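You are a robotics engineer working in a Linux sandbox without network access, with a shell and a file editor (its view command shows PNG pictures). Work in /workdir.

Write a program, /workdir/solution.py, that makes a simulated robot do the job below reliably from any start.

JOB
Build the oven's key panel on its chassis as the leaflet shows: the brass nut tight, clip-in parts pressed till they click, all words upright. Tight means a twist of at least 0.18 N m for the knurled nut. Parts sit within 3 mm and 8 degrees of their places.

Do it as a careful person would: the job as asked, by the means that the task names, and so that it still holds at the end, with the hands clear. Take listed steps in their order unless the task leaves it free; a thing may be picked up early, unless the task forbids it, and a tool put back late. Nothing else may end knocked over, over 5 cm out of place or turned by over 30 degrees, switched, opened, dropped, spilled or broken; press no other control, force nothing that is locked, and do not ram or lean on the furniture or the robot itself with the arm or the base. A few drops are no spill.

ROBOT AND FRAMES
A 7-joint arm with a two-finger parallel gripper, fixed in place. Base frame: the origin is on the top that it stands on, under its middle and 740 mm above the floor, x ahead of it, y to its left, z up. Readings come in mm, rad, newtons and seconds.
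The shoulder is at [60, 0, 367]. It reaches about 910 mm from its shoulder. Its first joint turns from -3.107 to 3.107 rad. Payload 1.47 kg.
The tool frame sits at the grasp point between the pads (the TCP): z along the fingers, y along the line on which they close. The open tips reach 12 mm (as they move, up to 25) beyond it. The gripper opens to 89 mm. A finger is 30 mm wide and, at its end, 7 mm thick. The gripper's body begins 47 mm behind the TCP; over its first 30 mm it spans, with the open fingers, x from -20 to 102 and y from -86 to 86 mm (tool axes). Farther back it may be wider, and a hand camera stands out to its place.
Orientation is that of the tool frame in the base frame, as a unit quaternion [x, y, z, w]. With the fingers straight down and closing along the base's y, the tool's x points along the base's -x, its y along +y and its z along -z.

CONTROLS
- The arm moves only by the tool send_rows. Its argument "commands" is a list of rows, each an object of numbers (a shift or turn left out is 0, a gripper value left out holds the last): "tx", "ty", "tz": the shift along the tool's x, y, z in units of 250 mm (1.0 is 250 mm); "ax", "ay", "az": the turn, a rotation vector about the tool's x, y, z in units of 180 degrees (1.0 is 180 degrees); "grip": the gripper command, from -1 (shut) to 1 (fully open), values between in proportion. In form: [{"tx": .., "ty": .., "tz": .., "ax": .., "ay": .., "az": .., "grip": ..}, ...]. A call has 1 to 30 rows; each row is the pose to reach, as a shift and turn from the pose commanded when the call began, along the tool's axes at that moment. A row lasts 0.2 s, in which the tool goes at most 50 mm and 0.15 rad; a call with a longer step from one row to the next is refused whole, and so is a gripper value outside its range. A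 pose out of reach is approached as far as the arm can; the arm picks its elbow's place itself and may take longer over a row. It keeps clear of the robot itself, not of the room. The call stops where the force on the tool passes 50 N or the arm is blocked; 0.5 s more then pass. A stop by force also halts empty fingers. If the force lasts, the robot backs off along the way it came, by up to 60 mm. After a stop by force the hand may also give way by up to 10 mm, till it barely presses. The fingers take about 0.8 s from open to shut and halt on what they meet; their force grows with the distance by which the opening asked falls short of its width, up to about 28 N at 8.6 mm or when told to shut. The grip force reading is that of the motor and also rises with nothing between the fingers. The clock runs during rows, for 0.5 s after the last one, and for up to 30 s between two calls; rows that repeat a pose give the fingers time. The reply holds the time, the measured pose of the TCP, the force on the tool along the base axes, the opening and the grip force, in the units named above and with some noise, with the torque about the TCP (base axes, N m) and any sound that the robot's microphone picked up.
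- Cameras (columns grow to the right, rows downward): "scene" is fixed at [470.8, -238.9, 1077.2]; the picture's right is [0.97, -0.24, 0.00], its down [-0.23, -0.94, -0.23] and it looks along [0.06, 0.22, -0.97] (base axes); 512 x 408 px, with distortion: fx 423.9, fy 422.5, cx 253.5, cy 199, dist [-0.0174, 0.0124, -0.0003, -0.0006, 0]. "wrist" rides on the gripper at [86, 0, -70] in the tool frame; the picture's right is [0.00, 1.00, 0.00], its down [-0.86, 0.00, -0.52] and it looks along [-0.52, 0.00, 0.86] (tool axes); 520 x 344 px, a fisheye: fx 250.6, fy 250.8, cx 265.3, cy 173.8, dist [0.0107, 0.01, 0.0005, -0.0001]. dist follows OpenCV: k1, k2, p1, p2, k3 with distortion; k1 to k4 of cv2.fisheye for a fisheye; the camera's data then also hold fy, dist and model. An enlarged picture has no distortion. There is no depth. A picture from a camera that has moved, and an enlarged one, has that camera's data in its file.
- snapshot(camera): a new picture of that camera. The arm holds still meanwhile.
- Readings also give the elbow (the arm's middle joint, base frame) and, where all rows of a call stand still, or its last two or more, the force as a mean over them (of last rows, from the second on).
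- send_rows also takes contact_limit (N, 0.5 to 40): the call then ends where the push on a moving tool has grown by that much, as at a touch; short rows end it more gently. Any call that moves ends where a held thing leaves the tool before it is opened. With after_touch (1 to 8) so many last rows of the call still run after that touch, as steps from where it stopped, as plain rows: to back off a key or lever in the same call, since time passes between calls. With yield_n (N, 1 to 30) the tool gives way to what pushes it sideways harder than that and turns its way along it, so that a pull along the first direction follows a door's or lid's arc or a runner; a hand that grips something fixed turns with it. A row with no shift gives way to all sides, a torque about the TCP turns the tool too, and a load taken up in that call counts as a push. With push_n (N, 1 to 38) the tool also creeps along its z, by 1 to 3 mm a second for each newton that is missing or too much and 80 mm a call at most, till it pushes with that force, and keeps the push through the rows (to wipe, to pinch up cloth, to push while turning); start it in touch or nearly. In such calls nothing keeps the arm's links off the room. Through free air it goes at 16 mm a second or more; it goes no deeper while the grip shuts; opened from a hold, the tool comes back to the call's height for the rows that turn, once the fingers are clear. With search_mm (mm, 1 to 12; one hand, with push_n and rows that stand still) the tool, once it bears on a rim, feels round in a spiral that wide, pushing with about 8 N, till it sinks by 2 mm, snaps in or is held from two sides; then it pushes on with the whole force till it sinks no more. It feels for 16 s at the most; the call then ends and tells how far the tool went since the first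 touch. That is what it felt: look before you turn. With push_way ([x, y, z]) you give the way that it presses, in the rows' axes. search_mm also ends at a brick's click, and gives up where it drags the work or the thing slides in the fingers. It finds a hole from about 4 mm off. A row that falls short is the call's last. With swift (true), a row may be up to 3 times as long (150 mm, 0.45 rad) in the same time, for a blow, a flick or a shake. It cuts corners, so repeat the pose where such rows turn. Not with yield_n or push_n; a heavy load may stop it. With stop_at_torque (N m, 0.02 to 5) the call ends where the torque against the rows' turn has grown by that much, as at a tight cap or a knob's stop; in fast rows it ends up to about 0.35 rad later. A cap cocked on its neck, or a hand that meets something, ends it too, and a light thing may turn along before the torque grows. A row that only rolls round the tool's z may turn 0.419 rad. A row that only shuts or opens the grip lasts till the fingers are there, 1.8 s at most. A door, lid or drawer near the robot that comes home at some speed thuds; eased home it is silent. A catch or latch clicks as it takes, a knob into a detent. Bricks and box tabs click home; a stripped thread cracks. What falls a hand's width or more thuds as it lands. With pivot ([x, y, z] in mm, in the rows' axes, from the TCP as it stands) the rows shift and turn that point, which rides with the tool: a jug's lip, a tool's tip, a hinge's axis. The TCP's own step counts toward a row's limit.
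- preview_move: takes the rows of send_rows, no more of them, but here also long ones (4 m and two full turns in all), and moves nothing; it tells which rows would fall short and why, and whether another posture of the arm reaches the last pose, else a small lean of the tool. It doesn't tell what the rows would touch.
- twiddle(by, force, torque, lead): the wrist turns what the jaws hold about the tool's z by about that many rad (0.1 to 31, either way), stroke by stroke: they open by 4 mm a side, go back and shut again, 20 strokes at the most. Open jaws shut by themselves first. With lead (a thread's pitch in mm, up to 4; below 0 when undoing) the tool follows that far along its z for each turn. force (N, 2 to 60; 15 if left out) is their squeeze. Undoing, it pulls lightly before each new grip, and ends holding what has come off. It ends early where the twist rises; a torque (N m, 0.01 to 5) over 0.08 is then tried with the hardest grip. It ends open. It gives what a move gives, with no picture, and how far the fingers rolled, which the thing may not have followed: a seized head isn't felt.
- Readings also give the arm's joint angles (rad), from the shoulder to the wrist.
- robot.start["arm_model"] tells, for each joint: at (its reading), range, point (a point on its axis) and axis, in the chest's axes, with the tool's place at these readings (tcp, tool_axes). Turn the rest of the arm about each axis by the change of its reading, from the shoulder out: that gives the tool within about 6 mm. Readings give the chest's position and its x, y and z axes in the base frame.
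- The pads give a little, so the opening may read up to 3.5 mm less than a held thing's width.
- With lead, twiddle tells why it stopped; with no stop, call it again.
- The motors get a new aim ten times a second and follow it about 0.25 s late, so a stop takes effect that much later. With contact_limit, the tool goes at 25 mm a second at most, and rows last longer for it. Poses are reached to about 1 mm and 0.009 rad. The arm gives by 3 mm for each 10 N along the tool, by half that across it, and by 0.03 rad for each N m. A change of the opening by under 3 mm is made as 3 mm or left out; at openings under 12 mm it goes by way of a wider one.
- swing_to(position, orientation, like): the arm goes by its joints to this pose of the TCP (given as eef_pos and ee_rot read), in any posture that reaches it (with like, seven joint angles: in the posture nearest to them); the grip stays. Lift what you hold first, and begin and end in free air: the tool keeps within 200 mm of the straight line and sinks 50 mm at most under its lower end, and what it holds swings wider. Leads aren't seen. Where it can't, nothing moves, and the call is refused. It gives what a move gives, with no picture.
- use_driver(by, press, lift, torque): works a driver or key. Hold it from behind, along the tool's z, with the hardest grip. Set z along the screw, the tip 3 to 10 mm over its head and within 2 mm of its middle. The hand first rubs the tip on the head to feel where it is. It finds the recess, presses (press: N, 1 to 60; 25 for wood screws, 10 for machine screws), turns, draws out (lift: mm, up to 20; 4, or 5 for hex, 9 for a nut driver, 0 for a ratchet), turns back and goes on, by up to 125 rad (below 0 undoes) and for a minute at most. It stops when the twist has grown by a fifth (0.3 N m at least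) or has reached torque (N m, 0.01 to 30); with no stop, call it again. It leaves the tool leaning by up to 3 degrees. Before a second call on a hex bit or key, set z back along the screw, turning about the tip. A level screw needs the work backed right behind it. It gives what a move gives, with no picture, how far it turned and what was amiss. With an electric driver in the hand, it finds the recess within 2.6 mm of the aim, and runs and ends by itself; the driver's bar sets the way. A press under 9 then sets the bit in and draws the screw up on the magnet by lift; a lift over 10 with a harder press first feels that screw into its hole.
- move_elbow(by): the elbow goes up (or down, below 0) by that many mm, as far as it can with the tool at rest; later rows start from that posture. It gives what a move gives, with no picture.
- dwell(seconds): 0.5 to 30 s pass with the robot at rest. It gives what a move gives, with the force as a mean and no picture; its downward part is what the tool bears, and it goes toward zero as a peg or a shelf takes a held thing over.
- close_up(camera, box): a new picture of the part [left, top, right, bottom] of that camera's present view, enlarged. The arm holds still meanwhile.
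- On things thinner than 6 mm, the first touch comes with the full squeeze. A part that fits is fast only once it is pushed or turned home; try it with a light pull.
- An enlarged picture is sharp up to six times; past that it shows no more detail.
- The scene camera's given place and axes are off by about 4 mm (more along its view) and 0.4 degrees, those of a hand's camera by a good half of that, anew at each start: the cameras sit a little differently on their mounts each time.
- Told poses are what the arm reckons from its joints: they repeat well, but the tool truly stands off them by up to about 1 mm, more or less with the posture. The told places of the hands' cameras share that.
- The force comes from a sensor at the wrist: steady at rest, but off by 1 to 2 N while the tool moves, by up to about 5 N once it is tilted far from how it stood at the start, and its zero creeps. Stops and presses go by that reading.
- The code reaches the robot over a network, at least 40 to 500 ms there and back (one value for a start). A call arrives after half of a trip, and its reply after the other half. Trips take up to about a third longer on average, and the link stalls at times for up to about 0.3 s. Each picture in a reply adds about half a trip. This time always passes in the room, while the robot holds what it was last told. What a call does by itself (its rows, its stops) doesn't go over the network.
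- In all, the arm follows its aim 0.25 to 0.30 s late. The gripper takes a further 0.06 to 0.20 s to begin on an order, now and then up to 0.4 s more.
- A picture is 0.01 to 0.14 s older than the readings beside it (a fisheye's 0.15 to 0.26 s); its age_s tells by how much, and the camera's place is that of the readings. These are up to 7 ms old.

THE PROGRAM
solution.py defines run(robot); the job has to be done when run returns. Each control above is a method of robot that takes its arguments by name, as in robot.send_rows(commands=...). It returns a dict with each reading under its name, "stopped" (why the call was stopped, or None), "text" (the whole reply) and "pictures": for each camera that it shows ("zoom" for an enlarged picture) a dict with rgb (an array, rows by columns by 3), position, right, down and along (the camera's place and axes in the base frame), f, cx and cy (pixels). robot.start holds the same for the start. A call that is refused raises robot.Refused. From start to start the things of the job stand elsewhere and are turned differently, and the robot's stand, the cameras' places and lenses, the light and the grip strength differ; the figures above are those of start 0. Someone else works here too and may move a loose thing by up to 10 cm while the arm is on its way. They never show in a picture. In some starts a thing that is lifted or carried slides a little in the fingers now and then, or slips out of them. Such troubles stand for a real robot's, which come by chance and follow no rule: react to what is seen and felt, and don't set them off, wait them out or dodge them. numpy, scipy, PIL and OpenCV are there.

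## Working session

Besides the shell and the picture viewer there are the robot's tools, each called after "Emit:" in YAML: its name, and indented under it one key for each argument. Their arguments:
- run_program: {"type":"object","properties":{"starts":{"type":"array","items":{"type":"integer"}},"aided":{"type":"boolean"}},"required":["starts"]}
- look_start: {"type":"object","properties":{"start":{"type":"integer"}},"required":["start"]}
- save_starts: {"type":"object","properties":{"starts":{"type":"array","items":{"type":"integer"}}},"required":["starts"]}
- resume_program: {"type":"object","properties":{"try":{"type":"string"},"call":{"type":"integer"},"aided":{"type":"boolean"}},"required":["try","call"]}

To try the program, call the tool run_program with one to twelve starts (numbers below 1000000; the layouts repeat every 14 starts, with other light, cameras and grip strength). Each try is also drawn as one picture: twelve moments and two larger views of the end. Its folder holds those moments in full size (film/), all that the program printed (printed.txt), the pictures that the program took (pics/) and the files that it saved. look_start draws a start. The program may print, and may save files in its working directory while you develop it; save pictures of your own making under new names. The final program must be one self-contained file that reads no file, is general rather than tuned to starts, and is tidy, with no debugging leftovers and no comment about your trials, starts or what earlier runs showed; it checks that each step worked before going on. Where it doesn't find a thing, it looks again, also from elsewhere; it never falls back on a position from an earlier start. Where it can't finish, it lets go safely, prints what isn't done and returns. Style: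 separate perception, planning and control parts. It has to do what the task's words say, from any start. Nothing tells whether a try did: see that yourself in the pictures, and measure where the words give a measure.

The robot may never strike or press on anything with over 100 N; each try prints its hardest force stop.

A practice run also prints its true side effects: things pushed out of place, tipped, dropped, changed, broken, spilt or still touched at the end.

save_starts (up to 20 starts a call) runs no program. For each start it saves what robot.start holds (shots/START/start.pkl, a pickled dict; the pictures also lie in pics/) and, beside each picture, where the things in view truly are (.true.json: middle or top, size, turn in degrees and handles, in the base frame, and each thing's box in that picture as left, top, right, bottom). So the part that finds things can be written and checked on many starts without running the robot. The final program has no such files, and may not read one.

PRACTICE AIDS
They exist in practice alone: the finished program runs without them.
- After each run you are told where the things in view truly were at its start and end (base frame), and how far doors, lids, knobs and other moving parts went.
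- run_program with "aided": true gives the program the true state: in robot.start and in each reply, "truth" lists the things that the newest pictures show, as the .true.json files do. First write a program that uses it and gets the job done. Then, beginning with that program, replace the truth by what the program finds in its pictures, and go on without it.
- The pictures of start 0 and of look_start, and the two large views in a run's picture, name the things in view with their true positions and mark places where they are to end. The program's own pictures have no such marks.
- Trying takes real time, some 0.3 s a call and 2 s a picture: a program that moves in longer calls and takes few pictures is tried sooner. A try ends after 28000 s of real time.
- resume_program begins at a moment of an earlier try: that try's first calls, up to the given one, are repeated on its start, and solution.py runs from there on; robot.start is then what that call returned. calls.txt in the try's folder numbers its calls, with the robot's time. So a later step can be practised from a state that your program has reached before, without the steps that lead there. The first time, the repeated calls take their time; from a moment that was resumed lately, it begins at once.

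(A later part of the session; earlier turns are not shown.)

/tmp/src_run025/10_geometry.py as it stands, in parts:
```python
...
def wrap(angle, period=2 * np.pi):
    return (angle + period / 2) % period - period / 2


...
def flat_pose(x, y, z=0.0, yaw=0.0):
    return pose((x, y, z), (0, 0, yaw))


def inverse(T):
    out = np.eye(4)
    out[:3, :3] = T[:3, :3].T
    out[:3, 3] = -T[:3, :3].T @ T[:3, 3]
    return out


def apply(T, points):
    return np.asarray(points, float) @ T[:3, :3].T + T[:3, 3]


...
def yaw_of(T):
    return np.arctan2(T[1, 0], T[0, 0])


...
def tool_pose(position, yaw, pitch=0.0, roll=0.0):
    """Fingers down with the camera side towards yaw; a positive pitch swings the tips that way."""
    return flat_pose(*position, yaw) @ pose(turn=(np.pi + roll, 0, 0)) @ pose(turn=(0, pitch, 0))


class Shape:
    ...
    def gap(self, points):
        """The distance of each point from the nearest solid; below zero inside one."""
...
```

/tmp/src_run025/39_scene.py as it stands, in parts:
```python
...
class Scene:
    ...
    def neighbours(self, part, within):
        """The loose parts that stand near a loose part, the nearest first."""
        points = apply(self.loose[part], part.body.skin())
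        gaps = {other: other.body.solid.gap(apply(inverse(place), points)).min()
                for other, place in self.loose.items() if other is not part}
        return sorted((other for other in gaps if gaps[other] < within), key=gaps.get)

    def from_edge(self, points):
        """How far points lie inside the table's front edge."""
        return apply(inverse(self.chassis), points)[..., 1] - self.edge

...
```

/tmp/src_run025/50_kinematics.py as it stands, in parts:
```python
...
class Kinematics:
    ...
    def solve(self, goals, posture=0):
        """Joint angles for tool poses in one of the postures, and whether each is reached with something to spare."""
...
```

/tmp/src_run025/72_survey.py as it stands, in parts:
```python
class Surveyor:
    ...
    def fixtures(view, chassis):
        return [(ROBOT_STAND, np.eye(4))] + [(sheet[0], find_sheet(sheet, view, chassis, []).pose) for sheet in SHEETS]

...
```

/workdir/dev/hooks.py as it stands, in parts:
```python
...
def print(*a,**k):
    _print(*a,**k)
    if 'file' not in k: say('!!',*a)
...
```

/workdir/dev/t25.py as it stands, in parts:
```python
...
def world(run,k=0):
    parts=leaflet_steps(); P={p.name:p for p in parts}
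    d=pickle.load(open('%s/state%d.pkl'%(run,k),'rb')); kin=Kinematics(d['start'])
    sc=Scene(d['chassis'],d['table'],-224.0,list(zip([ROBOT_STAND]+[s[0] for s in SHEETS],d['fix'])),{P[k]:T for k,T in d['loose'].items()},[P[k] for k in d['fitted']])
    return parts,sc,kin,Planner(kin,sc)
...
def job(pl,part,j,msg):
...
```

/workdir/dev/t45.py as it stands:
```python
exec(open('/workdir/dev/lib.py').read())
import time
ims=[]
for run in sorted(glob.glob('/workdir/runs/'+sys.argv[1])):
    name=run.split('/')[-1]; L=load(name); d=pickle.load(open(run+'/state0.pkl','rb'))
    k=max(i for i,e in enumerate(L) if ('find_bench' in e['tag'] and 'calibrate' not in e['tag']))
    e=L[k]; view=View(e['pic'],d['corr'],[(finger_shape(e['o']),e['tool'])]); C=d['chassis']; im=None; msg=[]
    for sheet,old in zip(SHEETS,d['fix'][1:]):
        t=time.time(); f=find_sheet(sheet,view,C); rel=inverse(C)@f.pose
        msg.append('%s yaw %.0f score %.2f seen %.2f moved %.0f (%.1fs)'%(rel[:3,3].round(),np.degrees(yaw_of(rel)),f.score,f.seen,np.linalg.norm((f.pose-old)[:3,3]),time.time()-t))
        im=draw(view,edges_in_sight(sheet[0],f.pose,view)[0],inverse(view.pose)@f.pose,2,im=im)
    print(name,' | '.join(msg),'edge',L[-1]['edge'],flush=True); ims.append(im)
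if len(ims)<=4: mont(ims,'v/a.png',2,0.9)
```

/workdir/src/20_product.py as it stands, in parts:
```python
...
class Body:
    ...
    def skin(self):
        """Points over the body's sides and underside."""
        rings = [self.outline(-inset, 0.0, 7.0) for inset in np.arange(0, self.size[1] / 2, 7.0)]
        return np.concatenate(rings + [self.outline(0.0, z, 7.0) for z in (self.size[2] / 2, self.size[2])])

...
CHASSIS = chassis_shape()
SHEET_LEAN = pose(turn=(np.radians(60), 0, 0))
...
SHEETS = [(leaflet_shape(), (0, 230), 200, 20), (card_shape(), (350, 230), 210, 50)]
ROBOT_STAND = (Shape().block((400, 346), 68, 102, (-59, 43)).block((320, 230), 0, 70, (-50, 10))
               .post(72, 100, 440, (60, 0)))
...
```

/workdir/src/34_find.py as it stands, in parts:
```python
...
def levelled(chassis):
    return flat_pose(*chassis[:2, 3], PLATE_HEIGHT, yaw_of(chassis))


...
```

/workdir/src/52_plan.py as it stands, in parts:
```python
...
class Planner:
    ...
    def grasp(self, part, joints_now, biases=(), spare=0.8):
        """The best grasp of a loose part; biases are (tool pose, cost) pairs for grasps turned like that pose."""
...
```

View /workdir/v/a.png

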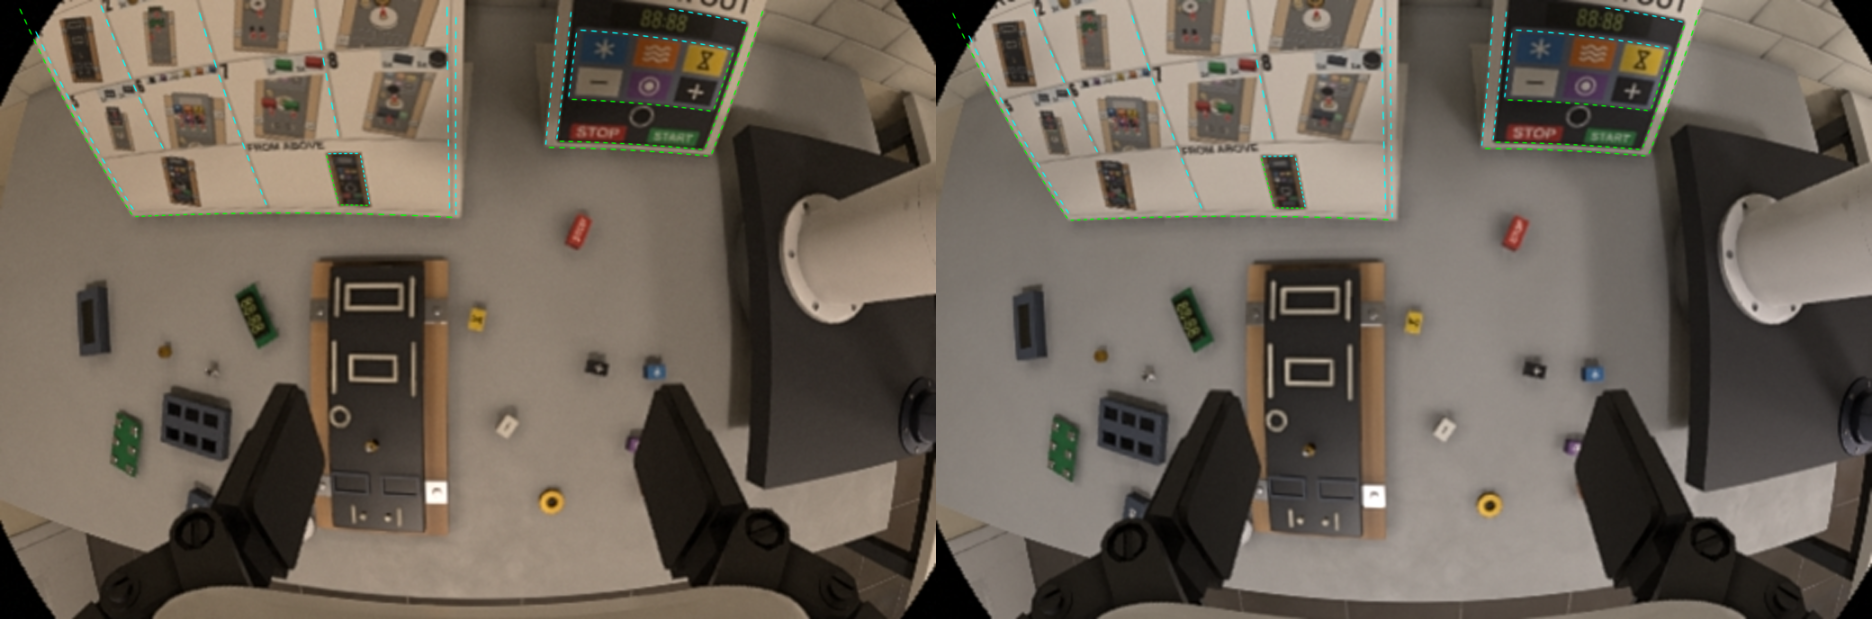

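```bash
cd /workdir && export OMP_NUM_THREADS=1 && python3 - <<'E'
s=open('dev/t45.py').read()
import re
s=re.sub(r"k=max\(.*\n", "k=[i for i,e in enumerate(L[:12]) if e['pic'].get('model')=='fisheye'][-1]\n", s)
open('dev/t45.py','w').write(s)
E
python3 dev/t45.py '02[34]_*' | cut -c1-170
cat > dev/t46.py <<'E'
import sys
A=sys.argv[1:]; sys.argv=sys.argv[:1]; __name__='x'
exec(open('/workdir/dev/t25.py').read())
for run in sorted(glob.glob('/workdir/runs/'+A[0])):
    parts,sc,kin,pl=world(run); j=kin.solve(tool_pose((500,0,250),0))[0][0]
    if sc.chassis[0,0]>0:
        xs=[T[0,3] for T in sc.loose.values()]; M=flat_pose(min(xs)+max(xs),2*sc.chassis[1,3]+(0 if len(A)<3 else float(A[2])),0,np.pi)
        sc.chassis=M@sc.chassis; sc.loose={p:M@T for p,T in sc.loose.items()}; sc.fixtures=sc.fixtures[:1]+[(s,M@T) for s,T in sc.fixtures[1:2]]
    else: sc.fixtures[1]=(SHEETS[0][0],sc.chassis@flat_pose(-135,200,-24,-0.05)@SHEET_LEAN)
    print(run[-7:],sc.chassis[:2,3].round())
    for part in parts:
        if part not in sc.loose: continue
        msg=[]; at=sc.loose[part][:2,3].round(); j=job(pl,part,j,msg); sc.loose.pop(part,None); sc.fitted.append(part)
        s=' '.join(msg)
        if A[1]=='v' or 'NO' in s or 'LOOP' in s or 'second' in s: print('  ',part.name,at,s,'q7 %.1f'%j[6],flush=True)
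E
python3 dev/t46.py '028_start24' v
```

```text
023_start56 [-43. 212. -25.] yaw 3 score 0.84 seen 0.79 moved 0 (0.4s) | [351. 115. -21.] yaw -24 score 0.89 seen 1.00 moved 0 (1.0s) edge -224.0
023_start57 [  6. 226. -25.] yaw -3 score 0.82 seen 0.76 moved 6 (0.4s) | [346. 221. -21.] yaw -2 score 0.88 seen 1.00 moved 0 (0.9s) edge -224.0
023_start58 [-51. 248. -25.] yaw 2 score 0.85 seen 0.65 moved 0 (0.4s) | [388. 175. -22.] yaw 7 score 0.90 seen 1.00 moved 1 (0.9s) edge -224.0
023_start59 [-16. 247. -25.] yaw -1 score 0.83 seen 0.66 moved 0 (0.4s) | [345. 271. -23.] yaw 1 score 0.88 seen 0.95 moved 0 (0.9s) edge -228.0
023_start60 [  5. 233. -19.] yaw -1 score 0.79 seen 0.75 moved 0 (0.4s) | [357. 192. -21.] yaw -30 score 0.87 seen 1.00 moved 0 (0.9s) edge -224.0
023_start61 [ 13. 228. -24.] yaw 8 score 0.83 seen 0.75 moved 0 (0.4s) | [395. 111. -21.] yaw 15 score 0.87 seen 1.00 moved 0 (0.9s) edge -224.0
023_start62 [-78. 212. -25.] yaw 1 score 0.81 seen 0.79 moved 0 (0.4s) | [313. 285. -23.] yaw -7 score 0.88 seen 0.89 moved 0 (0.9s) edge -225.0
023_start63 [-72. 241. -20.] yaw 6 score 0.82 seen 0.67 moved 2 (0.4s) | [291. 289. -24.] yaw -9 score 0.88 seen 0.86 moved 0 (0.9s) edge -224.0
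023_start64 [-27. 259. -25.] yaw 3 score 0.85 seen 0.65 moved 0 (0.4s) | [327. 254. -21.] yaw -15 score 0.87 seen 0.96 moved 0 (0.9s) edge -224.0
023_start65 [-30. 236. -20.] yaw -2 score 0.77 seen 0.74 moved 0 (0.4s) | [300. 259. -22.] yaw -24 score 0.84 seen 0.94 moved 0 (0.9s) edge -226.0
023_start67 [-28. 235. -25.] yaw 6 score 0.83 seen 0.68 moved 0 (0.4s) | [380. 179. -21.] yaw 3 score 0.84 seen 1.00 moved 0 (0.8s) edge -225.0
023_start68 [ -6. 248. -25.] yaw -4 score 0.82 seen 0.65 moved 0 (0.4s) | [362. 239. -21.] yaw -12 score 0.88 seen 0.97 moved 0 (0.9s) edge -225.0
024_start69 [  1. 230. -25.] yaw 1 score 0.83 seen 0.75 moved 0 (0.4s) | [440. 175. -22.] yaw 7 score 0.84 seen 1.00 moved 0 (0.9s) edge -225.0
024_start70 [-43. 212. -25.] yaw 2 score 0.83 seen 0.77 moved 0 (0.4s) | [352. 115. -20.] yaw -24 score 0.88 seen 1.00 moved 1 (0.9s) edge -227.0
024_start71 [  5. 226. -25.] yaw -3 score 0.83 seen 0.77 moved 0 (0.4s) | [345. 220. -21.] yaw -2 score 0.89 seen 1.00 moved 0 (0.9s) edge -226.0
024_start72 [-50. 248. -25.] yaw 2 score 0.84 seen 0.64 moved 0 (0.4s) | [389. 176. -21.] yaw 7 score 0.88 seen 1.00 moved 1 (0.9s) edge -225.0
024_start73 [-14. 244. -19.] yaw -1 score 0.78 seen 0.64 moved 0 (0.4s) | [345. 270. -22.] yaw 1 score 0.88 seen 0.95 moved 0 (0.9s) edge -224.0
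024_start74 [  3. 236. -25.] yaw -0 score 0.82 seen 0.74 moved 0 (0.4s) | [357. 194. -21.] yaw -30 score 0.85 seen 1.00 moved 0 (0.9s) edge -224.0
024_start75 [  7. 227. -24.] yaw 8 score 0.84 seen 0.74 moved 0 (0.4s) | [390. 110. -21.] yaw 15 score 0.89 seen 1.00 moved 0 (0.9s) edge -225.0
024_start76 [-78. 213. -25.] yaw 1 score 0.82 seen 0.78 moved 0 (0.4s) | [314. 287. -24.] yaw -7 score 0.89 seen 0.87 moved 0 (0.9s) edge -225.0
024_start77 [-75. 242. -23.] yaw 6 score 0.82 seen 0.67 moved 0 (0.4s) | [291. 289. -24.] yaw -9 score 0.88 seen 0.87 moved 0 (0.9s) edge -226.0
024_start78 [-24. 256. -19.] yaw 2 score 0.79 seen 0.65 moved 1 (0.4s) | [326. 253. -21.] yaw -15 score 0.87 seen 0.96 moved 0 (0.8s) edge -224.0
024_start79 [-29. 236. -21.] yaw -2 score 0.85 seen 0.74 moved 0 (0.4s) | [300. 258. -21.] yaw -24 score 0.87 seen 0.91 moved 0 (0.9s) edge -226.0
024_start81 [-29. 235. -25.] yaw 5 score 0.83 seen 0.75 moved 0 (0.4s) | [380. 178. -22.] yaw 3 score 0.85 seen 1.00 moved 0 (0.9s) edge -226.0
start24 [499. 137.]
   beeper [764.  97.] | D c0.7 p-0 0.2s 20 rows 243mm top 40 q2 -0.0 q4 -0.0 0.1s q7 0.3
   switch board [836. 216.] | I c18.2 p55 0.6s spot 0.2s p55 12 rows 219mm top 30 q2 0.0 q4 -1.6 0.0s | D c0.8 p0 0.2s 26 rows 296mm top 45 q2 -0.0 q4 -0.0 0.1s q7 0.2
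   display board [637.  54.] | D c0.5 p-0 0.2s 12 rows 138mm top 40 q2 -0.0 q4 -0.0 0.1s q7 0.1
   scale ring [597. 278.] | D c0.4 p-0 0.2s 16 rows 201mm top 60 q2 -0.0 q4 -0.0 0.1s q7 -1.4
   left spring [668. 343.] | D c0.6 p0 0.2s 20 rows 201mm top 45 q2 -0.0 q4 -0.0 0.1s q7 0.5
   right spring [693. 115.] | D c0.3 p-0 0.2s 13 rows 249mm top 50 q2 -0.0 q4 -0.0 0.1s q7 0.5
   knurled nut [323. 242.] | D c0.3 p-0 0.1s 11 rows 194mm top 60 q2 -0.0 q4 -0.0 0.1s q7 0.4
   key frame [718. 179.] | D c0.5 p0 0.2s 13 rows 233mm top 45 q2 -0.0 q4 -0.0 0.1s q7 0.2
   display cover [892.  64.] | I c19.9 p45 0.8s spot 0.2s p45 15 rows 224mm top 30 q2 -0.0 q4 1.3 0.1s | D c0.6 p0 0.2s 28 rows 176mm top 50 q2 -0.0 q4 -0.0 0.1s q7 0.1
   blue cap [218. 110.] | I c11.6 p-12 0.3s spot 0.1s p-12 10 rows 187mm top 30 q2 0.0 q4 0.2 0.0s | D c0.1 p0 0.1s 13 rows 241mm top 51 q2 -0.0 q4 -0.0 0.1s q7 0.2
   orange cap [221. 232.] | D c1.8 p0 0.1s 20 rows 319mm top 60 q2 0.0 q4 -0.0 0.1s q7 0.2
   yellow cap [400.  56.] | D c2.0 p-0 0.1s 17 rows 90mm top 60 q2 -0.0 q4 -0.0 0.1s q7 0.2
   white cap [371. 160.] | D c0.4 p0 0.1s 15 rows 161mm top 51 q2 -0.0 q4 -0.0 0.1s q7 0.2
   purple cap [236. 185.] | D c1.6 p0 0.1s 15 rows 273mm top 60 q2 -0.0 q4 -0.0 0.1s q7 0.3
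   black cap [281. 104.] | D c6.9 p0 0.1s 32 rows 190mm top 60 q2 -0.0 q4 -0.0 0.1s q7 0.3
   START key [173. 199.] | I c11.6 p-12 0.2s spot 0.1s p-12 10 rows 157mm top 30 q2 0.0 q4 0.5 0.0s | D c1.3 p0 0.1s 27 rows 185mm top 40 q2 -0.0 q4 -0.0 0.1s q7 0.5
   STOP key [297. -33.] | I c11.9 p-12 0.2s spot 0.1s p-12 14 rows 254mm top 30 q2 -0.0 q4 -0.2 0.1s | D c0.1 p0 0.1s 18 rows 160mm top 50 q2 -0.0 q4 -0.0 0.1s q7 0.4
   OPEN key [724. 285.] | I c12.1 p-12 0.2s spot 0.1s p-12 8 rows 126mm top 30 q2 0.0 q4 0.4 0.0s | D c0.2 p0 0.2s 22 rows 154mm top 50 q2 -0.0 q4 -0.0 0.1s q7 0.5
   timer knob [150. 252.] | D c0.4 p0 0.2s 20 rows 359mm top 61 q2 0.0 q4 -0.0 0.1s q7 0.4
```

```bash
cd /workdir && export OMP_NUM_THREADS=1 && (python3 dev/t46.py '025_start8[2-7]' q > v/t46a.txt 2>&1 & python3 dev/t46.py '025_start[89][8901]' q > v/t46b.txt 2>&1; wait); cat v/t46a.txt v/t46b.txt | cut -c1-240
```

```text
start82 [519. 114.]
   key frame [808. 271.] NO GRASP q7 0.3
start83 [511.  62.]
start84 [522.  13.]
   switch board [847. 134.] | I c17.5 p55 0.4s spot 0.6s p55 second NO PATH 2.3s | D c0.7 p0 0.1s 18 rows 186mm top 40 q2 0.0 q4 0.0 0.1s q7 -0.0
start85 [486. 113.]
   knurled nut [148. -30.] | I c17.5 p55 2.4s spot 4.8s p55 second NO PATH 2.2s | D c0.5 p0 0.1s 15 rows 163mm top 60 q2 0.0 q4 -0.0 0.1s q7 0.3
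   timer knob [152. 154.] | I c12.4 p-20 0.7s spot 2.5s p-20 second 10 rows 180mm top 86 q2 -0.0 q4 0.4 0.4s | D c0.2 p0 0.2s 12 rows 205mm top 61 q2 0.0 q4 -0.0 0.1s q7 0.3
start86 [569.  64.]
start87 [499. 113.]
   knurled nut [194. -47.] | I c12.4 p-20 0.5s spot 2.7s p-20 second 16 rows 298mm top 86 q2 -0.0 q4 0.7 0.5s | D c0.3 p0 0.1s 11 rows 133mm top 60 q2 -0.0 q4 0.0 0.1s q7 0.3
start88 [525.  13.]
start89 [546.  13.]
   display board [ 816. -211.] NO GRASP q7 -0.0
   timer knob [155. 176.] | I c12.4 p-20 0.6s spot 2.3s p-20 second 12 rows 217mm top 86 q2 -0.0 q4 0.2 0.4s | D c0.2 p0 0.2s 11 rows 196mm top 61 q2 0.0 q4 0.0 0.1s q7 0.1
start90 [505. 113.]
start91 [469.  64.]
```

```bash
cd /workdir && export OMP_NUM_THREADS=1 && cat > dev/t47.py <<'E'
import sys
A=sys.argv[1:]; sys.argv=sys.argv[:1]; __name__='x'
exec(open('/workdir/dev/t25.py').read())
parts,sc,kin,pl=world('/workdir/runs/028_start24'); P={p.name:p for p in parts}; j=kin.solve(tool_pose((500,0,250),0))[0][0]
sc.fixtures=sc.fixtures[:1]
for name in A[0].split(','):
    part=P[name]
    for r in eval(A[1]):
        row=''
        for yaw in ([0] if part.body.round else range(0,180,10)):
            sc.loose={part:flat_pose(60+r,0,0,np.radians(yaw))}; g=pl.grasp(part,j)
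            row+='  . ' if g is None else '%3d '%g.cost
        print('%-14s %d %s'%(name,r,row),flush=True)
E
(python3 dev/t47.py 'key frame,display cover,switch board,scale ring,knurled nut,beeper,timer knob,left spring' '(730,760,790,820,850,880)' > v/t47a.txt & python3 dev/t47.py 'display board,OPEN key,STOP key,blue cap' '(730,760,790,820,850,880)' > v/t47b.txt; wait); cat v/t47a.txt v/t47b.txt
python3 - <<'E'
import sys; __name__='x'
exec(open('/workdir/dev/t25.py').read())
for run in sorted(glob.glob('/workdir/runs/023_*'))+['/workdir/runs/024_start69','/workdir/runs/028_start24']:
    parts,sc,kin,pl=world(run)
    r={p.name:np.hypot(T[0,3]-60,T[1,3]) for p,T in sc.loose.items()}; k=sorted(r,key=r.get)
    rel=np.array([(inverse(sc.chassis)@T)[:2,3] for T in sc.loose.values()])
    print(run[-7:],sc.chassis[:2,3].round(),'far',[(n,int(r[n])) for n in k[-2:]],'near',[(n,int(r[n])) for n in k[:1]],rel.min(0).round(),rel.max(0).round())
E
```

```text
key frame      730  12  12  12  12  12  12  12  12  15  15  15  12  12  12  12  12  12  12 
key frame      760  12  12  12  12  12  13  16  17  19   .  19  17  16  13  12  12  12  12 
key frame      790  12  12  12  14  14  16  18  20  23   .   .  20  18  17  14  14  12  12 
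key frame      820  13  14  16  18  21  22   .   .   .   .   .   .   .  22  21  18  16  14 
key frame      850   .   .   .   .   .   .   .   .   .   .   .   .   .   .   .   .   .   . 
key frame      880   .   .   .   .   .   .   .   .   .   .   .   .   .   .   .   .   .   . 
display cover  730  12  12  12  12  12  12  12  12  12  12  12  12  12  12  12  12  12  12 
display cover  760  12  12  12  12  12  13  13  12  12  12  12  12  13  13  12  12  12  12 
display cover  790  12  12  12  14  14  15  14  14  13  13  13  14  14  15  14  14  12  12 
display cover  820  13  13  16  17  19  22  21  18  16  16  16  18  21  22  19  17  16  13 
display cover  850   .   .   .   .   .   .   .   .   .   .   .   .   .   .   .   .   .   . 
display cover  880   .   .   .   .   .   .   .   .   .   .   .   .   .   .   .   .   .   . 
switch board   730  12  12  12  12  12  12  12  12  12  12  12  12  12  12  12  12  12  12 
switch board   760  12  12  12  12  12  13  13  13  12  12  12  13  13  13  12  12  12  12 
switch board   790  12  12  14  16  17  18  17  14  13  13  13  14  17  18  17  16  14  12 
switch board   820  21  19  18  17  21  21  19  18  21   .  21  18  19  21  21  17  18  19 
switch board   850   .   .   .   .   .   .   .   .   .   .   .   .   .   .   .   .   .   . 
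switch board   880   .   .   .   .   .   .   .   .   .   .   .   .   .   .   .   .   .   . 
scale ring     730  12 
scale ring     760  12 
scale ring     790  12 
scale ring     820  13 
scale ring     850   . 
scale ring     880   . 
knurled nut    730  12 
knurled nut    760  12 
knurled nut    790  12 
knurled nut    820  13 
knurled nut    850   . 
knurled nut    880   . 
beeper         730  12 
beeper         760  12 
beeper         790  12 
beeper         820  13 
beeper         850   . 
beeper         880   . 
timer knob     730  12 
timer knob     760  12 
timer knob     790  12 
timer knob     820  13 
timer knob     850   . 
timer knob     880   . 
left spring    730  12 
left spring    760  12 
left spring    790  12 
left spring    820  13 
left spring    850   . 
left spring    880   . 
display board  730  12  12  12  12  12  12  12  12  12  12  12  12  12  12  12  12  12  12 
display board  760  12  12  12  12  12  13  13  13  12  12  12  13  13  13  12  12  12  12 
display board  790  12  12  12  15  17  18  16  14  13  13  13  14  16  18  17  15  12  12 
display board  820  21  18  18  17  21  21  19  18  21  21  21  18  19  21  21  17  18  18 
display board  850   .   .   .   .   .   .   .   .   .   .   .   .   .   .   .   .   .   . 
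display board  880   .   .   .   .   .   .   .   .   .   .   .   .   .   .   .   .   .   . 
OPEN key       730  12  12  12  12  12  12  12  12  12  12  12  12  12  12  12  12  12  12 
OPEN key       760  12  12  12  12  12  13  12  12  12  12  12  12  12  13  12  12  12  12 
OPEN key       790  12  12  12  14  14  14  14  13  13  13  13  13  14  14  14  14  12  12 
OPEN key       820  13  13  16  16  19  21  18  16  15  14  15  16  18  21  19  17  16  13 
OPEN key       850   .  21   .   .   .   .   .   .   .   .   .   .   .   .   .   .   .  21 
OPEN key       880   .   .   .   .   .   .   .   .   .   .   .   .   .   .   .   .   .   . 
STOP key       730  12  12  12  12  12  12  12  12  12  12  12  12  12  12  12  12  12  12 
STOP key       760  12  12  12  12  12  13  12  12  12  12  12  12  12  13  12  12  12  12 
STOP key       790  12  12  12  14  14  14  14  13  13  13  13  13  14  14  14  14  12  12 
STOP key       820  13  13  16  17  22  23  17  16  14  14  14  16  17  23  22  17  16  13 
STOP key       850   .   .   .   .   .   .   .   .   .   .   .   .   .   .   .   .   .   . 
STOP key       880   .   .   .   .   .   .   .   .   .   .   .   .   .   .   .   .   .   . 
blue cap       730  12  12  12  12  12  12  12  12  12  12  12  12  12  12  12  12  12  12 
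blue cap       760  12  12  12  12  12  13  12  12  12  12  12  12  12  13  12  12  12  12 
blue cap       790  12  12  12  14  14  14  14  13  13  13  13  13  14  14  14  14  12  12 
blue cap       820  13  13  16  17   .   .  17  16  14  14  14  16  17   .   .  17  16  13 
blue cap       850   .   .   .   .   .   .   .   .   .   .   .   .   .   .   .   .   .   . 
blue cap       880   .   .   .   .   .   .   .   .   .   .   .   .   .   .   .   .   .   . 
start56 [550.  14.] far [('yellow cap', 726), ('STOP key', 792)] near [('switch board', 196)] [-325. -197.] [301. 170.]
start57 [450. 113.] far [('black cap', 738), ('knurled nut', 771)] near [('OPEN key', 197)] [-302. -188.] [338. 258.]
start58 [500.  63.] far [('purple cap', 725), ('STOP key', 815)] near [('key frame', 134)] [-308. -167.] [375. 169.]
start59 [450. 114.] far [('STOP key', 729), ('knurled nut', 747)] near [('display board', 110)] [-294. -186.] [340. 196.]
start60 [500.  13.] far [('purple cap', 752), ('yellow cap', 786)] near [('key frame', 164)] [-322. -203.] [347. 183.]
start61 [449.  14.] far [('scale ring', 688), ('timer knob', 794)] near [('OPEN key', 104)] [-294. -196.] [391. 224.]
start62 [500. 112.] far [('STOP key', 773), ('orange cap', 801)] near [('right spring', 123)] [-327. -194.] [331. 186.]
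start63 [500.  63.] far [('STOP key', 731), ('START key', 745)] near [('key frame', 123)] [-325. -182.] [296. 208.]
start64 [550.  63.] far [('white cap', 772), ('scale ring', 801)] near [('left spring', 194)] [-333. -195.] [311. 216.]
start65 [550. 113.] far [('purple cap', 773), ('knurled nut', 779)] near [('left spring', 242)] [-337. -170.] [271. 188.]
start67 [ 450. -187.] far [('blue cap', 782), ('scale ring', 814)] near [('left spring', 220)] [-358. -185.] [403. 165.]
start68 [499. 113.] far [('purple cap', 748), ('scale ring', 814)] near [('beeper', 95)] [-349. -187.] [367. 180.]
start69 [550.  64.] far [('knurled nut', 804), ('white cap', 819)] near [('right spring', 122)] [-369. -185.] [329. 170.]
start24 [499. 137.] far [('switch board', 805), ('display cover', 834)] near [('blue cap', 192)] [-393. -206.] [350. 170.]
```

```bash
cd /workdir && export OMP_NUM_THREADS=1; python3 - <<'E'
import sys; __name__='x'
exec(open('/workdir/dev/t25.py').read())
for run in sorted(glob.glob('/workdir/runs/023_*'))+['/workdir/runs/024_start69','/workdir/runs/028_start24']:
    parts,sc,kin,pl=world(run); G=[];C=[];S=[];R=[]
    for p,T in sc.loose.items():
        pts=apply(T,p.body.skin())
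        G.append(min(o.body.solid.gap(apply(inverse(U),pts)).min() for o,U in sc.loose.items() if o is not p))
        C.append(CHASSIS.gap(apply(inverse(sc.chassis),pts)).min())
        S.append(min(s.gap(apply(inverse(U),pts)).min() for s,U in sc.fixtures[1:]))
        R.append((ROBOT_STAND.gap(pts).min().round(),T[:2,3].round(),p.name,pts[:,0].min().round()))
    print(run[-7:],'parts',np.sort(G)[:6:2].round(),'chassis',np.sort(C)[:2].round(),'sheets',np.sort(S)[:2].round(),'stand',sorted(R,key=lambda r:r[3])[:2])
E
```

```text
start56 parts [23. 28. 36.] chassis [2. 8.] sheets [36. 43.] stand [(np.float64(70.0), array([ 225., -107.]), 'switch board', np.float64(184.0)), (np.float64(109.0), array([278.,  85.]), 'display cover', np.float64(239.0))]
start57 parts [24. 24. 26.] chassis [1. 3.] sheets [38. 42.] stand [(np.float64(123.0), array([148., 371.]), 'display cover', np.float64(123.0)), (np.float64(56.0), array([185., 197.]), 'switch board', np.float64(147.0))]
start58 parts [31. 34. 35.] chassis [0. 1.] sheets [39. 68.] stand [(np.float64(29.0), array([192., -24.]), 'key frame', np.float64(139.0)), (np.float64(81.0), array([240., 168.]), 'switch board', np.float64(200.0))]
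start59 parts [27. 34. 46.] chassis [2. 6.] sheets [39. 56.] stand [(np.float64(9.0), array([161., 123.]), 'switch board', np.float64(119.0)), (np.float64(48.0), array([156., 261.]), 'display cover', np.float64(125.0))]
start60 parts [21. 33. 41.] chassis [13. 17.] sheets [36. 72.] stand [(np.float64(53.0), array([178., 184.]), 'switch board', np.float64(136.0)), (np.float64(67.0), array([220.,  39.]), 'key frame', np.float64(185.0))]
start61 parts [21. 23. 29.] chassis [ 2. 12.] sheets [36. 70.] stand [(np.float64(26.0), array([157.,  40.]), 'OPEN key', np.float64(136.0)), (np.float64(58.0), array([180., 238.]), 'display board', np.float64(144.0))]
start62 parts [23. 26. 34.] chassis [6. 6.] sheets [25. 45.] stand [(np.float64(48.0), array([189., 178.]), 'display cover', np.float64(144.0)), (np.float64(58.0), array([174.,  47.]), 'right spring', np.float64(168.0))]
start63 parts [20. 30. 33.] chassis [ 4. 16.] sheets [30. 70.] stand [(np.float64(18.0), array([175., -46.]), 'key frame', np.float64(128.0)), (np.float64(92.0), array([265., 214.]), 'display cover', np.float64(220.0))]
start64 parts [26. 29. 38.] chassis [10. 22.] sheets [38. 60.] stand [(np.float64(70.0), array([217., 270.]), 'key frame', np.float64(164.0)), (np.float64(61.0), array([222., 148.]), 'display cover', np.float64(178.0))]
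start65 parts [27. 27. 27.] chassis [ 9. 10.] sheets [45. 47.] stand [(np.float64(93.0), array([243., 292.]), 'display cover', np.float64(197.0)), (np.float64(86.0), array([214., 212.]), 'right spring', np.float64(208.0))]
start67 parts [22. 26. 29.] chassis [2. 7.] sheets [64. 64.] stand [(np.float64(100.0), array([  91., -252.]), 'display board', np.float64(67.0)), (np.float64(167.0), array([ 189., -286.]), 'right spring', np.float64(183.0))]
start68 parts [24. 35. 37.] chassis [18. 24.] sheets [50. 66.] stand [(np.float64(34.0), array([151.,  30.]), 'beeper', np.float64(144.0)), (np.float64(59.0), array([210., -45.]), 'key frame', np.float64(172.0))]
start69 parts [21. 25. 30.] chassis [ 9. 21.] sheets [54. 65.] stand [(np.float64(64.0), array([181.,  14.]), 'right spring', np.float64(176.0)), (np.float64(80.0), array([251., 233.]), 'display cover', np.float64(203.0))]
start24 parts [29. 30. 32.] chassis [ 6. 20.] sheets [ 83. 169.] stand [(np.float64(51.0), array([150., 252.]), 'timer knob', np.float64(132.0)), (np.float64(53.0), array([173., 199.]), 'START key', np.float64(156.0))]
```

```bash
cd /workdir && export OMP_NUM_THREADS=1 && cat > dev/t48.py <<'E'
import sys
A=sys.argv[1:]; sys.argv=sys.argv[:1]; __name__='x'
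exec(open('/workdir/dev/t25.py').read())
RUNS=sorted(glob.glob('/workdir/runs/025_*'))
LEFT=('beeper','board','spring','frame','cover','OPEN')
def layout(seed):
    rng=np.random.default_rng(seed); parts,sc,kin,pl=world(RUNS[seed%len(RUNS)]); flip=seed%5==4
    C=flat_pose(rng.choice([450,500,550]),rng.choice([-13,37,87,137] if flip else [13,63,113,13,63,113,-87,-187]),24,np.pi*flip); M=C@inverse(levelled(sc.chassis))
    sc.chassis=C; sc.fixtures=sc.fixtures[:1]+[(s,M@T) for s,T in sc.fixtures[1:]]; sc.loose={}
    if flip: sc.fixtures[2]=(sc.fixtures[2][0],C@flat_pose(272,273,-24)@SHEET_LEAN)
    for p in sorted(parts,key=lambda p:-p.body.size[0]*p.body.size[1]):
        for k in range(5000):
            side=(-1 if any(n in p.name for n in LEFT) else 1)*(1 if rng.random()<0.8 else -1)
            x=side*(75+315*rng.random()**1.1); y=rng.uniform(-205,230)
            T=flat_pose(*apply(C,(x,y,0))[:2],0,rng.uniform(-np.pi,np.pi)); pts=apply(T,p.body.skin())
            if np.hypot(T[0,3]-60,T[1,3])>836 or sc.from_edge(pts).min()<8 or (pts[:,0].min()<119 and -160<T[1,3]<250): continue
            if CHASSIS.gap(apply(inverse(C),pts)).min()<0.5 or min(s.gap(apply(inverse(U),pts)).min() for s,U in sc.fixtures[1:])<30: continue
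            if any(o.body.solid.gap(apply(inverse(U),pts)).min()<20 for o,U in sc.loose.items()): continue
            sc.loose[p]=T; break
    return parts,sc,kin,pl
def describe(sc,p,T):
    pts=apply(T,p.body.skin())
    return '%s at %s r %.0f yaw %.0f (to radial %.0f) chassis %.0f sheets %.0f stand %.0f'%(p.name,T[:2,3].round(),np.hypot(T[0,3]-60,T[1,3]),np.degrees(yaw_of(T)),np.degrees(wrap(yaw_of(T)-np.arctan2(T[1,3],T[0,3]-60),np.pi)),CHASSIS.gap(apply(inverse(sc.chassis),pts)).min(),min(s.gap(apply(inverse(U),pts)).min() for s,U in sc.fixtures[1:]),ROBOT_STAND.gap(pts).min())
if A:
  for seed in eval(A[0]):
    parts,sc,kin,pl=layout(seed); j=kin.solve(tool_pose((500,0,250),0))[0][0]; out=[]
    for part in parts:
        T=sc.loose[part]; t=time.time(); g=pl.grasp(part,j); t=time.time()-t
        if g is None:
            keep=dict(sc.loose); how='FAIL'
            for o in sc.neighbours(part,35): del sc.loose[o]
            for spare in (0.8,0.15,-0.5):
                if pl.grasp(part,j,(),spare): how='room %.2f'%spare; break
            sc.loose=keep; out.append('%s %s %.0fs'%(how,describe(sc,part,T),t))
        elif len(A)>1:
            msg=[]; job(pl,part,j,msg); s=' '.join(msg)
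            if 'NO' in s or 'LOOP' in s: out.append(describe(sc,part,T)+s)
        sc.loose.pop(part,None); sc.fitted.append(part)
    print(seed,'flip' if sc.chassis[0,0]<0 else '',sc.chassis[:2,3],*['\n     '+o for o in out],flush=True)
E
(timeout 560 python3 dev/t48.py 'range(0,100,2)' > v/t48a.txt 2>&1 & timeout 560 python3 dev/t48.py 'range(1,100,2)' > v/t48b.txt 2>&1; wait); cat v/t48a.txt v/t48b.txt | grep -c '^[0-9]'; cat v/t48a.txt v/t48b.txt | grep -B1 '^   ' | grep -v '^--'
```

```text
100
0  [550. 113.] 
     FAIL black cap at [885. -63.] r 828 yaw -56 (to radial -52) chassis 256 sheets 251 stand 735 0s
14 flip [450. 137.] 
     FAIL purple cap at [139.  89.] r 119 yaw 46 (to radial -3) chassis 229 sheets 201 stand 17 1s
26  [550.  13.] 
     FAIL purple cap at [885.  14.] r 825 yaw 44 (to radial 43) chassis 253 sheets 149 stand 734 0s
56  [500. 113.] 
     FAIL blue cap at [879. 159.] r 834 yaw 125 (to radial -66) chassis 298 sheets 46 stand 728 0s
64 flip [500. 137.] 
     FAIL key frame at [885.  70.] r 828 yaw -126 (to radial 49) chassis 266 sheets 200 stand 696 1s
66  [ 550. -187.] 
     FAIL key frame at [ 869. -162.] r 825 yaw -130 (to radial 61) chassis 198 sheets 192 stand 681 1s
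68  [500.  13.] 
     FAIL white cap at [ 875. -101.] r 821 yaw 121 (to radial -52) chassis 294 sheets 200 stand 724 0s
82  [ 550. -187.] 
     FAIL blue cap at [885.  -7.] r 825 yaw -38 (to radial -37) chassis 256 sheets 88 stand 734 0s
88  [500.  63.] 
     room 0.15 purple cap at [150.  53.] r 105 yaw 41 (to radial 11) chassis 268 sheets 274 stand 28 1s
5  [550. -87.] 
     FAIL white cap at [ 869. -118.] r 818 yaw 34 (to radial 42) chassis 237 sheets 187 stand 718 0s
7  [550. 113.] 
     FAIL key frame at [863.   6.] r 803 yaw -72 (to radial -72) chassis 202 sheets 229 stand 683 1s
9 flip [500. 137.] 
     FAIL switch board at [886. -87.] r 830 yaw 138 (to radial -36) chassis 284 sheets 55 stand 704 1s
13  [550. -87.] 
     FAIL key frame at [ 875. -178.] r 834 yaw -152 (to radial 40) chassis 203 sheets 280 stand 685 1s
37  [450. 113.] 
     FAIL key frame at [160.  -8.] r 100 yaw -78 (to radial -74) chassis 184 sheets 339 stand 12 2s 
     FAIL blue cap at [132. 163.] r 178 yaw 42 (to radial -24) chassis 236 sheets 224 stand 32 1s
39 flip [550.  87.] 
     FAIL key frame at [859.   5.] r 799 yaw -104 (to radial 76) chassis 201 sheets 87 stand 682 1s
47  [450. 113.] 
     FAIL orange cap at [824. 290.] r 817 yaw -19 (to radial -40) chassis 294 sheets 53 stand 677 0s
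79 flip [450. 137.] 
     FAIL START key at [143. -49.] r 97 yaw 44 (to radial 74) chassis 224 sheets 70 stand 16 2s
89 flip [550.  87.] 
     FAIL switch board at [889. -57.] r 831 yaw -54 (to radial -50) chassis 229 sheets 97 stand 710 1s
91  [550. 113.] 
     FAIL scale ring at [865. 209.] r 832 yaw 18 (to radial 4) chassis 223 sheets 80 stand 704 1s 
     FAIL key frame at [878.  35.] r 819 yaw 121 (to radial -62) chassis 211 sheets 201 stand 691 1s
93  [ 550. -187.] 
     FAIL switch board at [168.  43.] r 116 yaw -126 (to radial 32) chassis 292 sheets 53 stand 18 2s 
     FAIL scale ring at [889.  15.] r 829 yaw -95 (to radial 84) chassis 254 sheets 57 stand 728 1s 
     FAIL START key at [ 873. -131.] r 823 yaw -145 (to radial 44) chassis 235 sheets 210 stand 716 1s
99 flip [550.  87.] 
     FAIL display board at [ 864. -128.] r 814 yaw -61 (to radial -51) chassis 222 sheets 34 stand 696 1s
```

```bash
cd /workdir && ls && wc -l src/*.py && cat mk.sh
```

```text
__pycache__
dev
lm.py
mk.sh
mont.py
pics
runs
shots
solution.py
src
start0
tr.sh
v
    15 src/00_head.py
   261 src/10_geometry.py
   295 src/20_product.py
   102 src/30_view.py
   119 src/32_fit.py
   205 src/34_find.py
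    36 src/36_track.py
   157 src/38_fallen.py
    53 src/39_scene.py
    81 src/50_kinematics.py
   396 src/52_plan.py
   151 src/70_arm.py
   167 src/72_survey.py
   358 src/74_fit.py
  2396 total
#!/bin/bash
# mk.sh            -> clean solution.py
# mk.sh hooks      -> with tracing
# mk.sh EXPERIMENT -> with tracing and dev/EXPERIMENT.py (defines experiment(robot))
cd /workdir
if [ -z "$1" ]; then cat src/*.py > solution.py
elif [ "$1" = hooks ]; then cat src/*.py dev/hooks.py > solution.py
else cat src/*.py dev/hooks.py dev/$1.py > solution.py; fi
python3 -m py_compile solution.py
```

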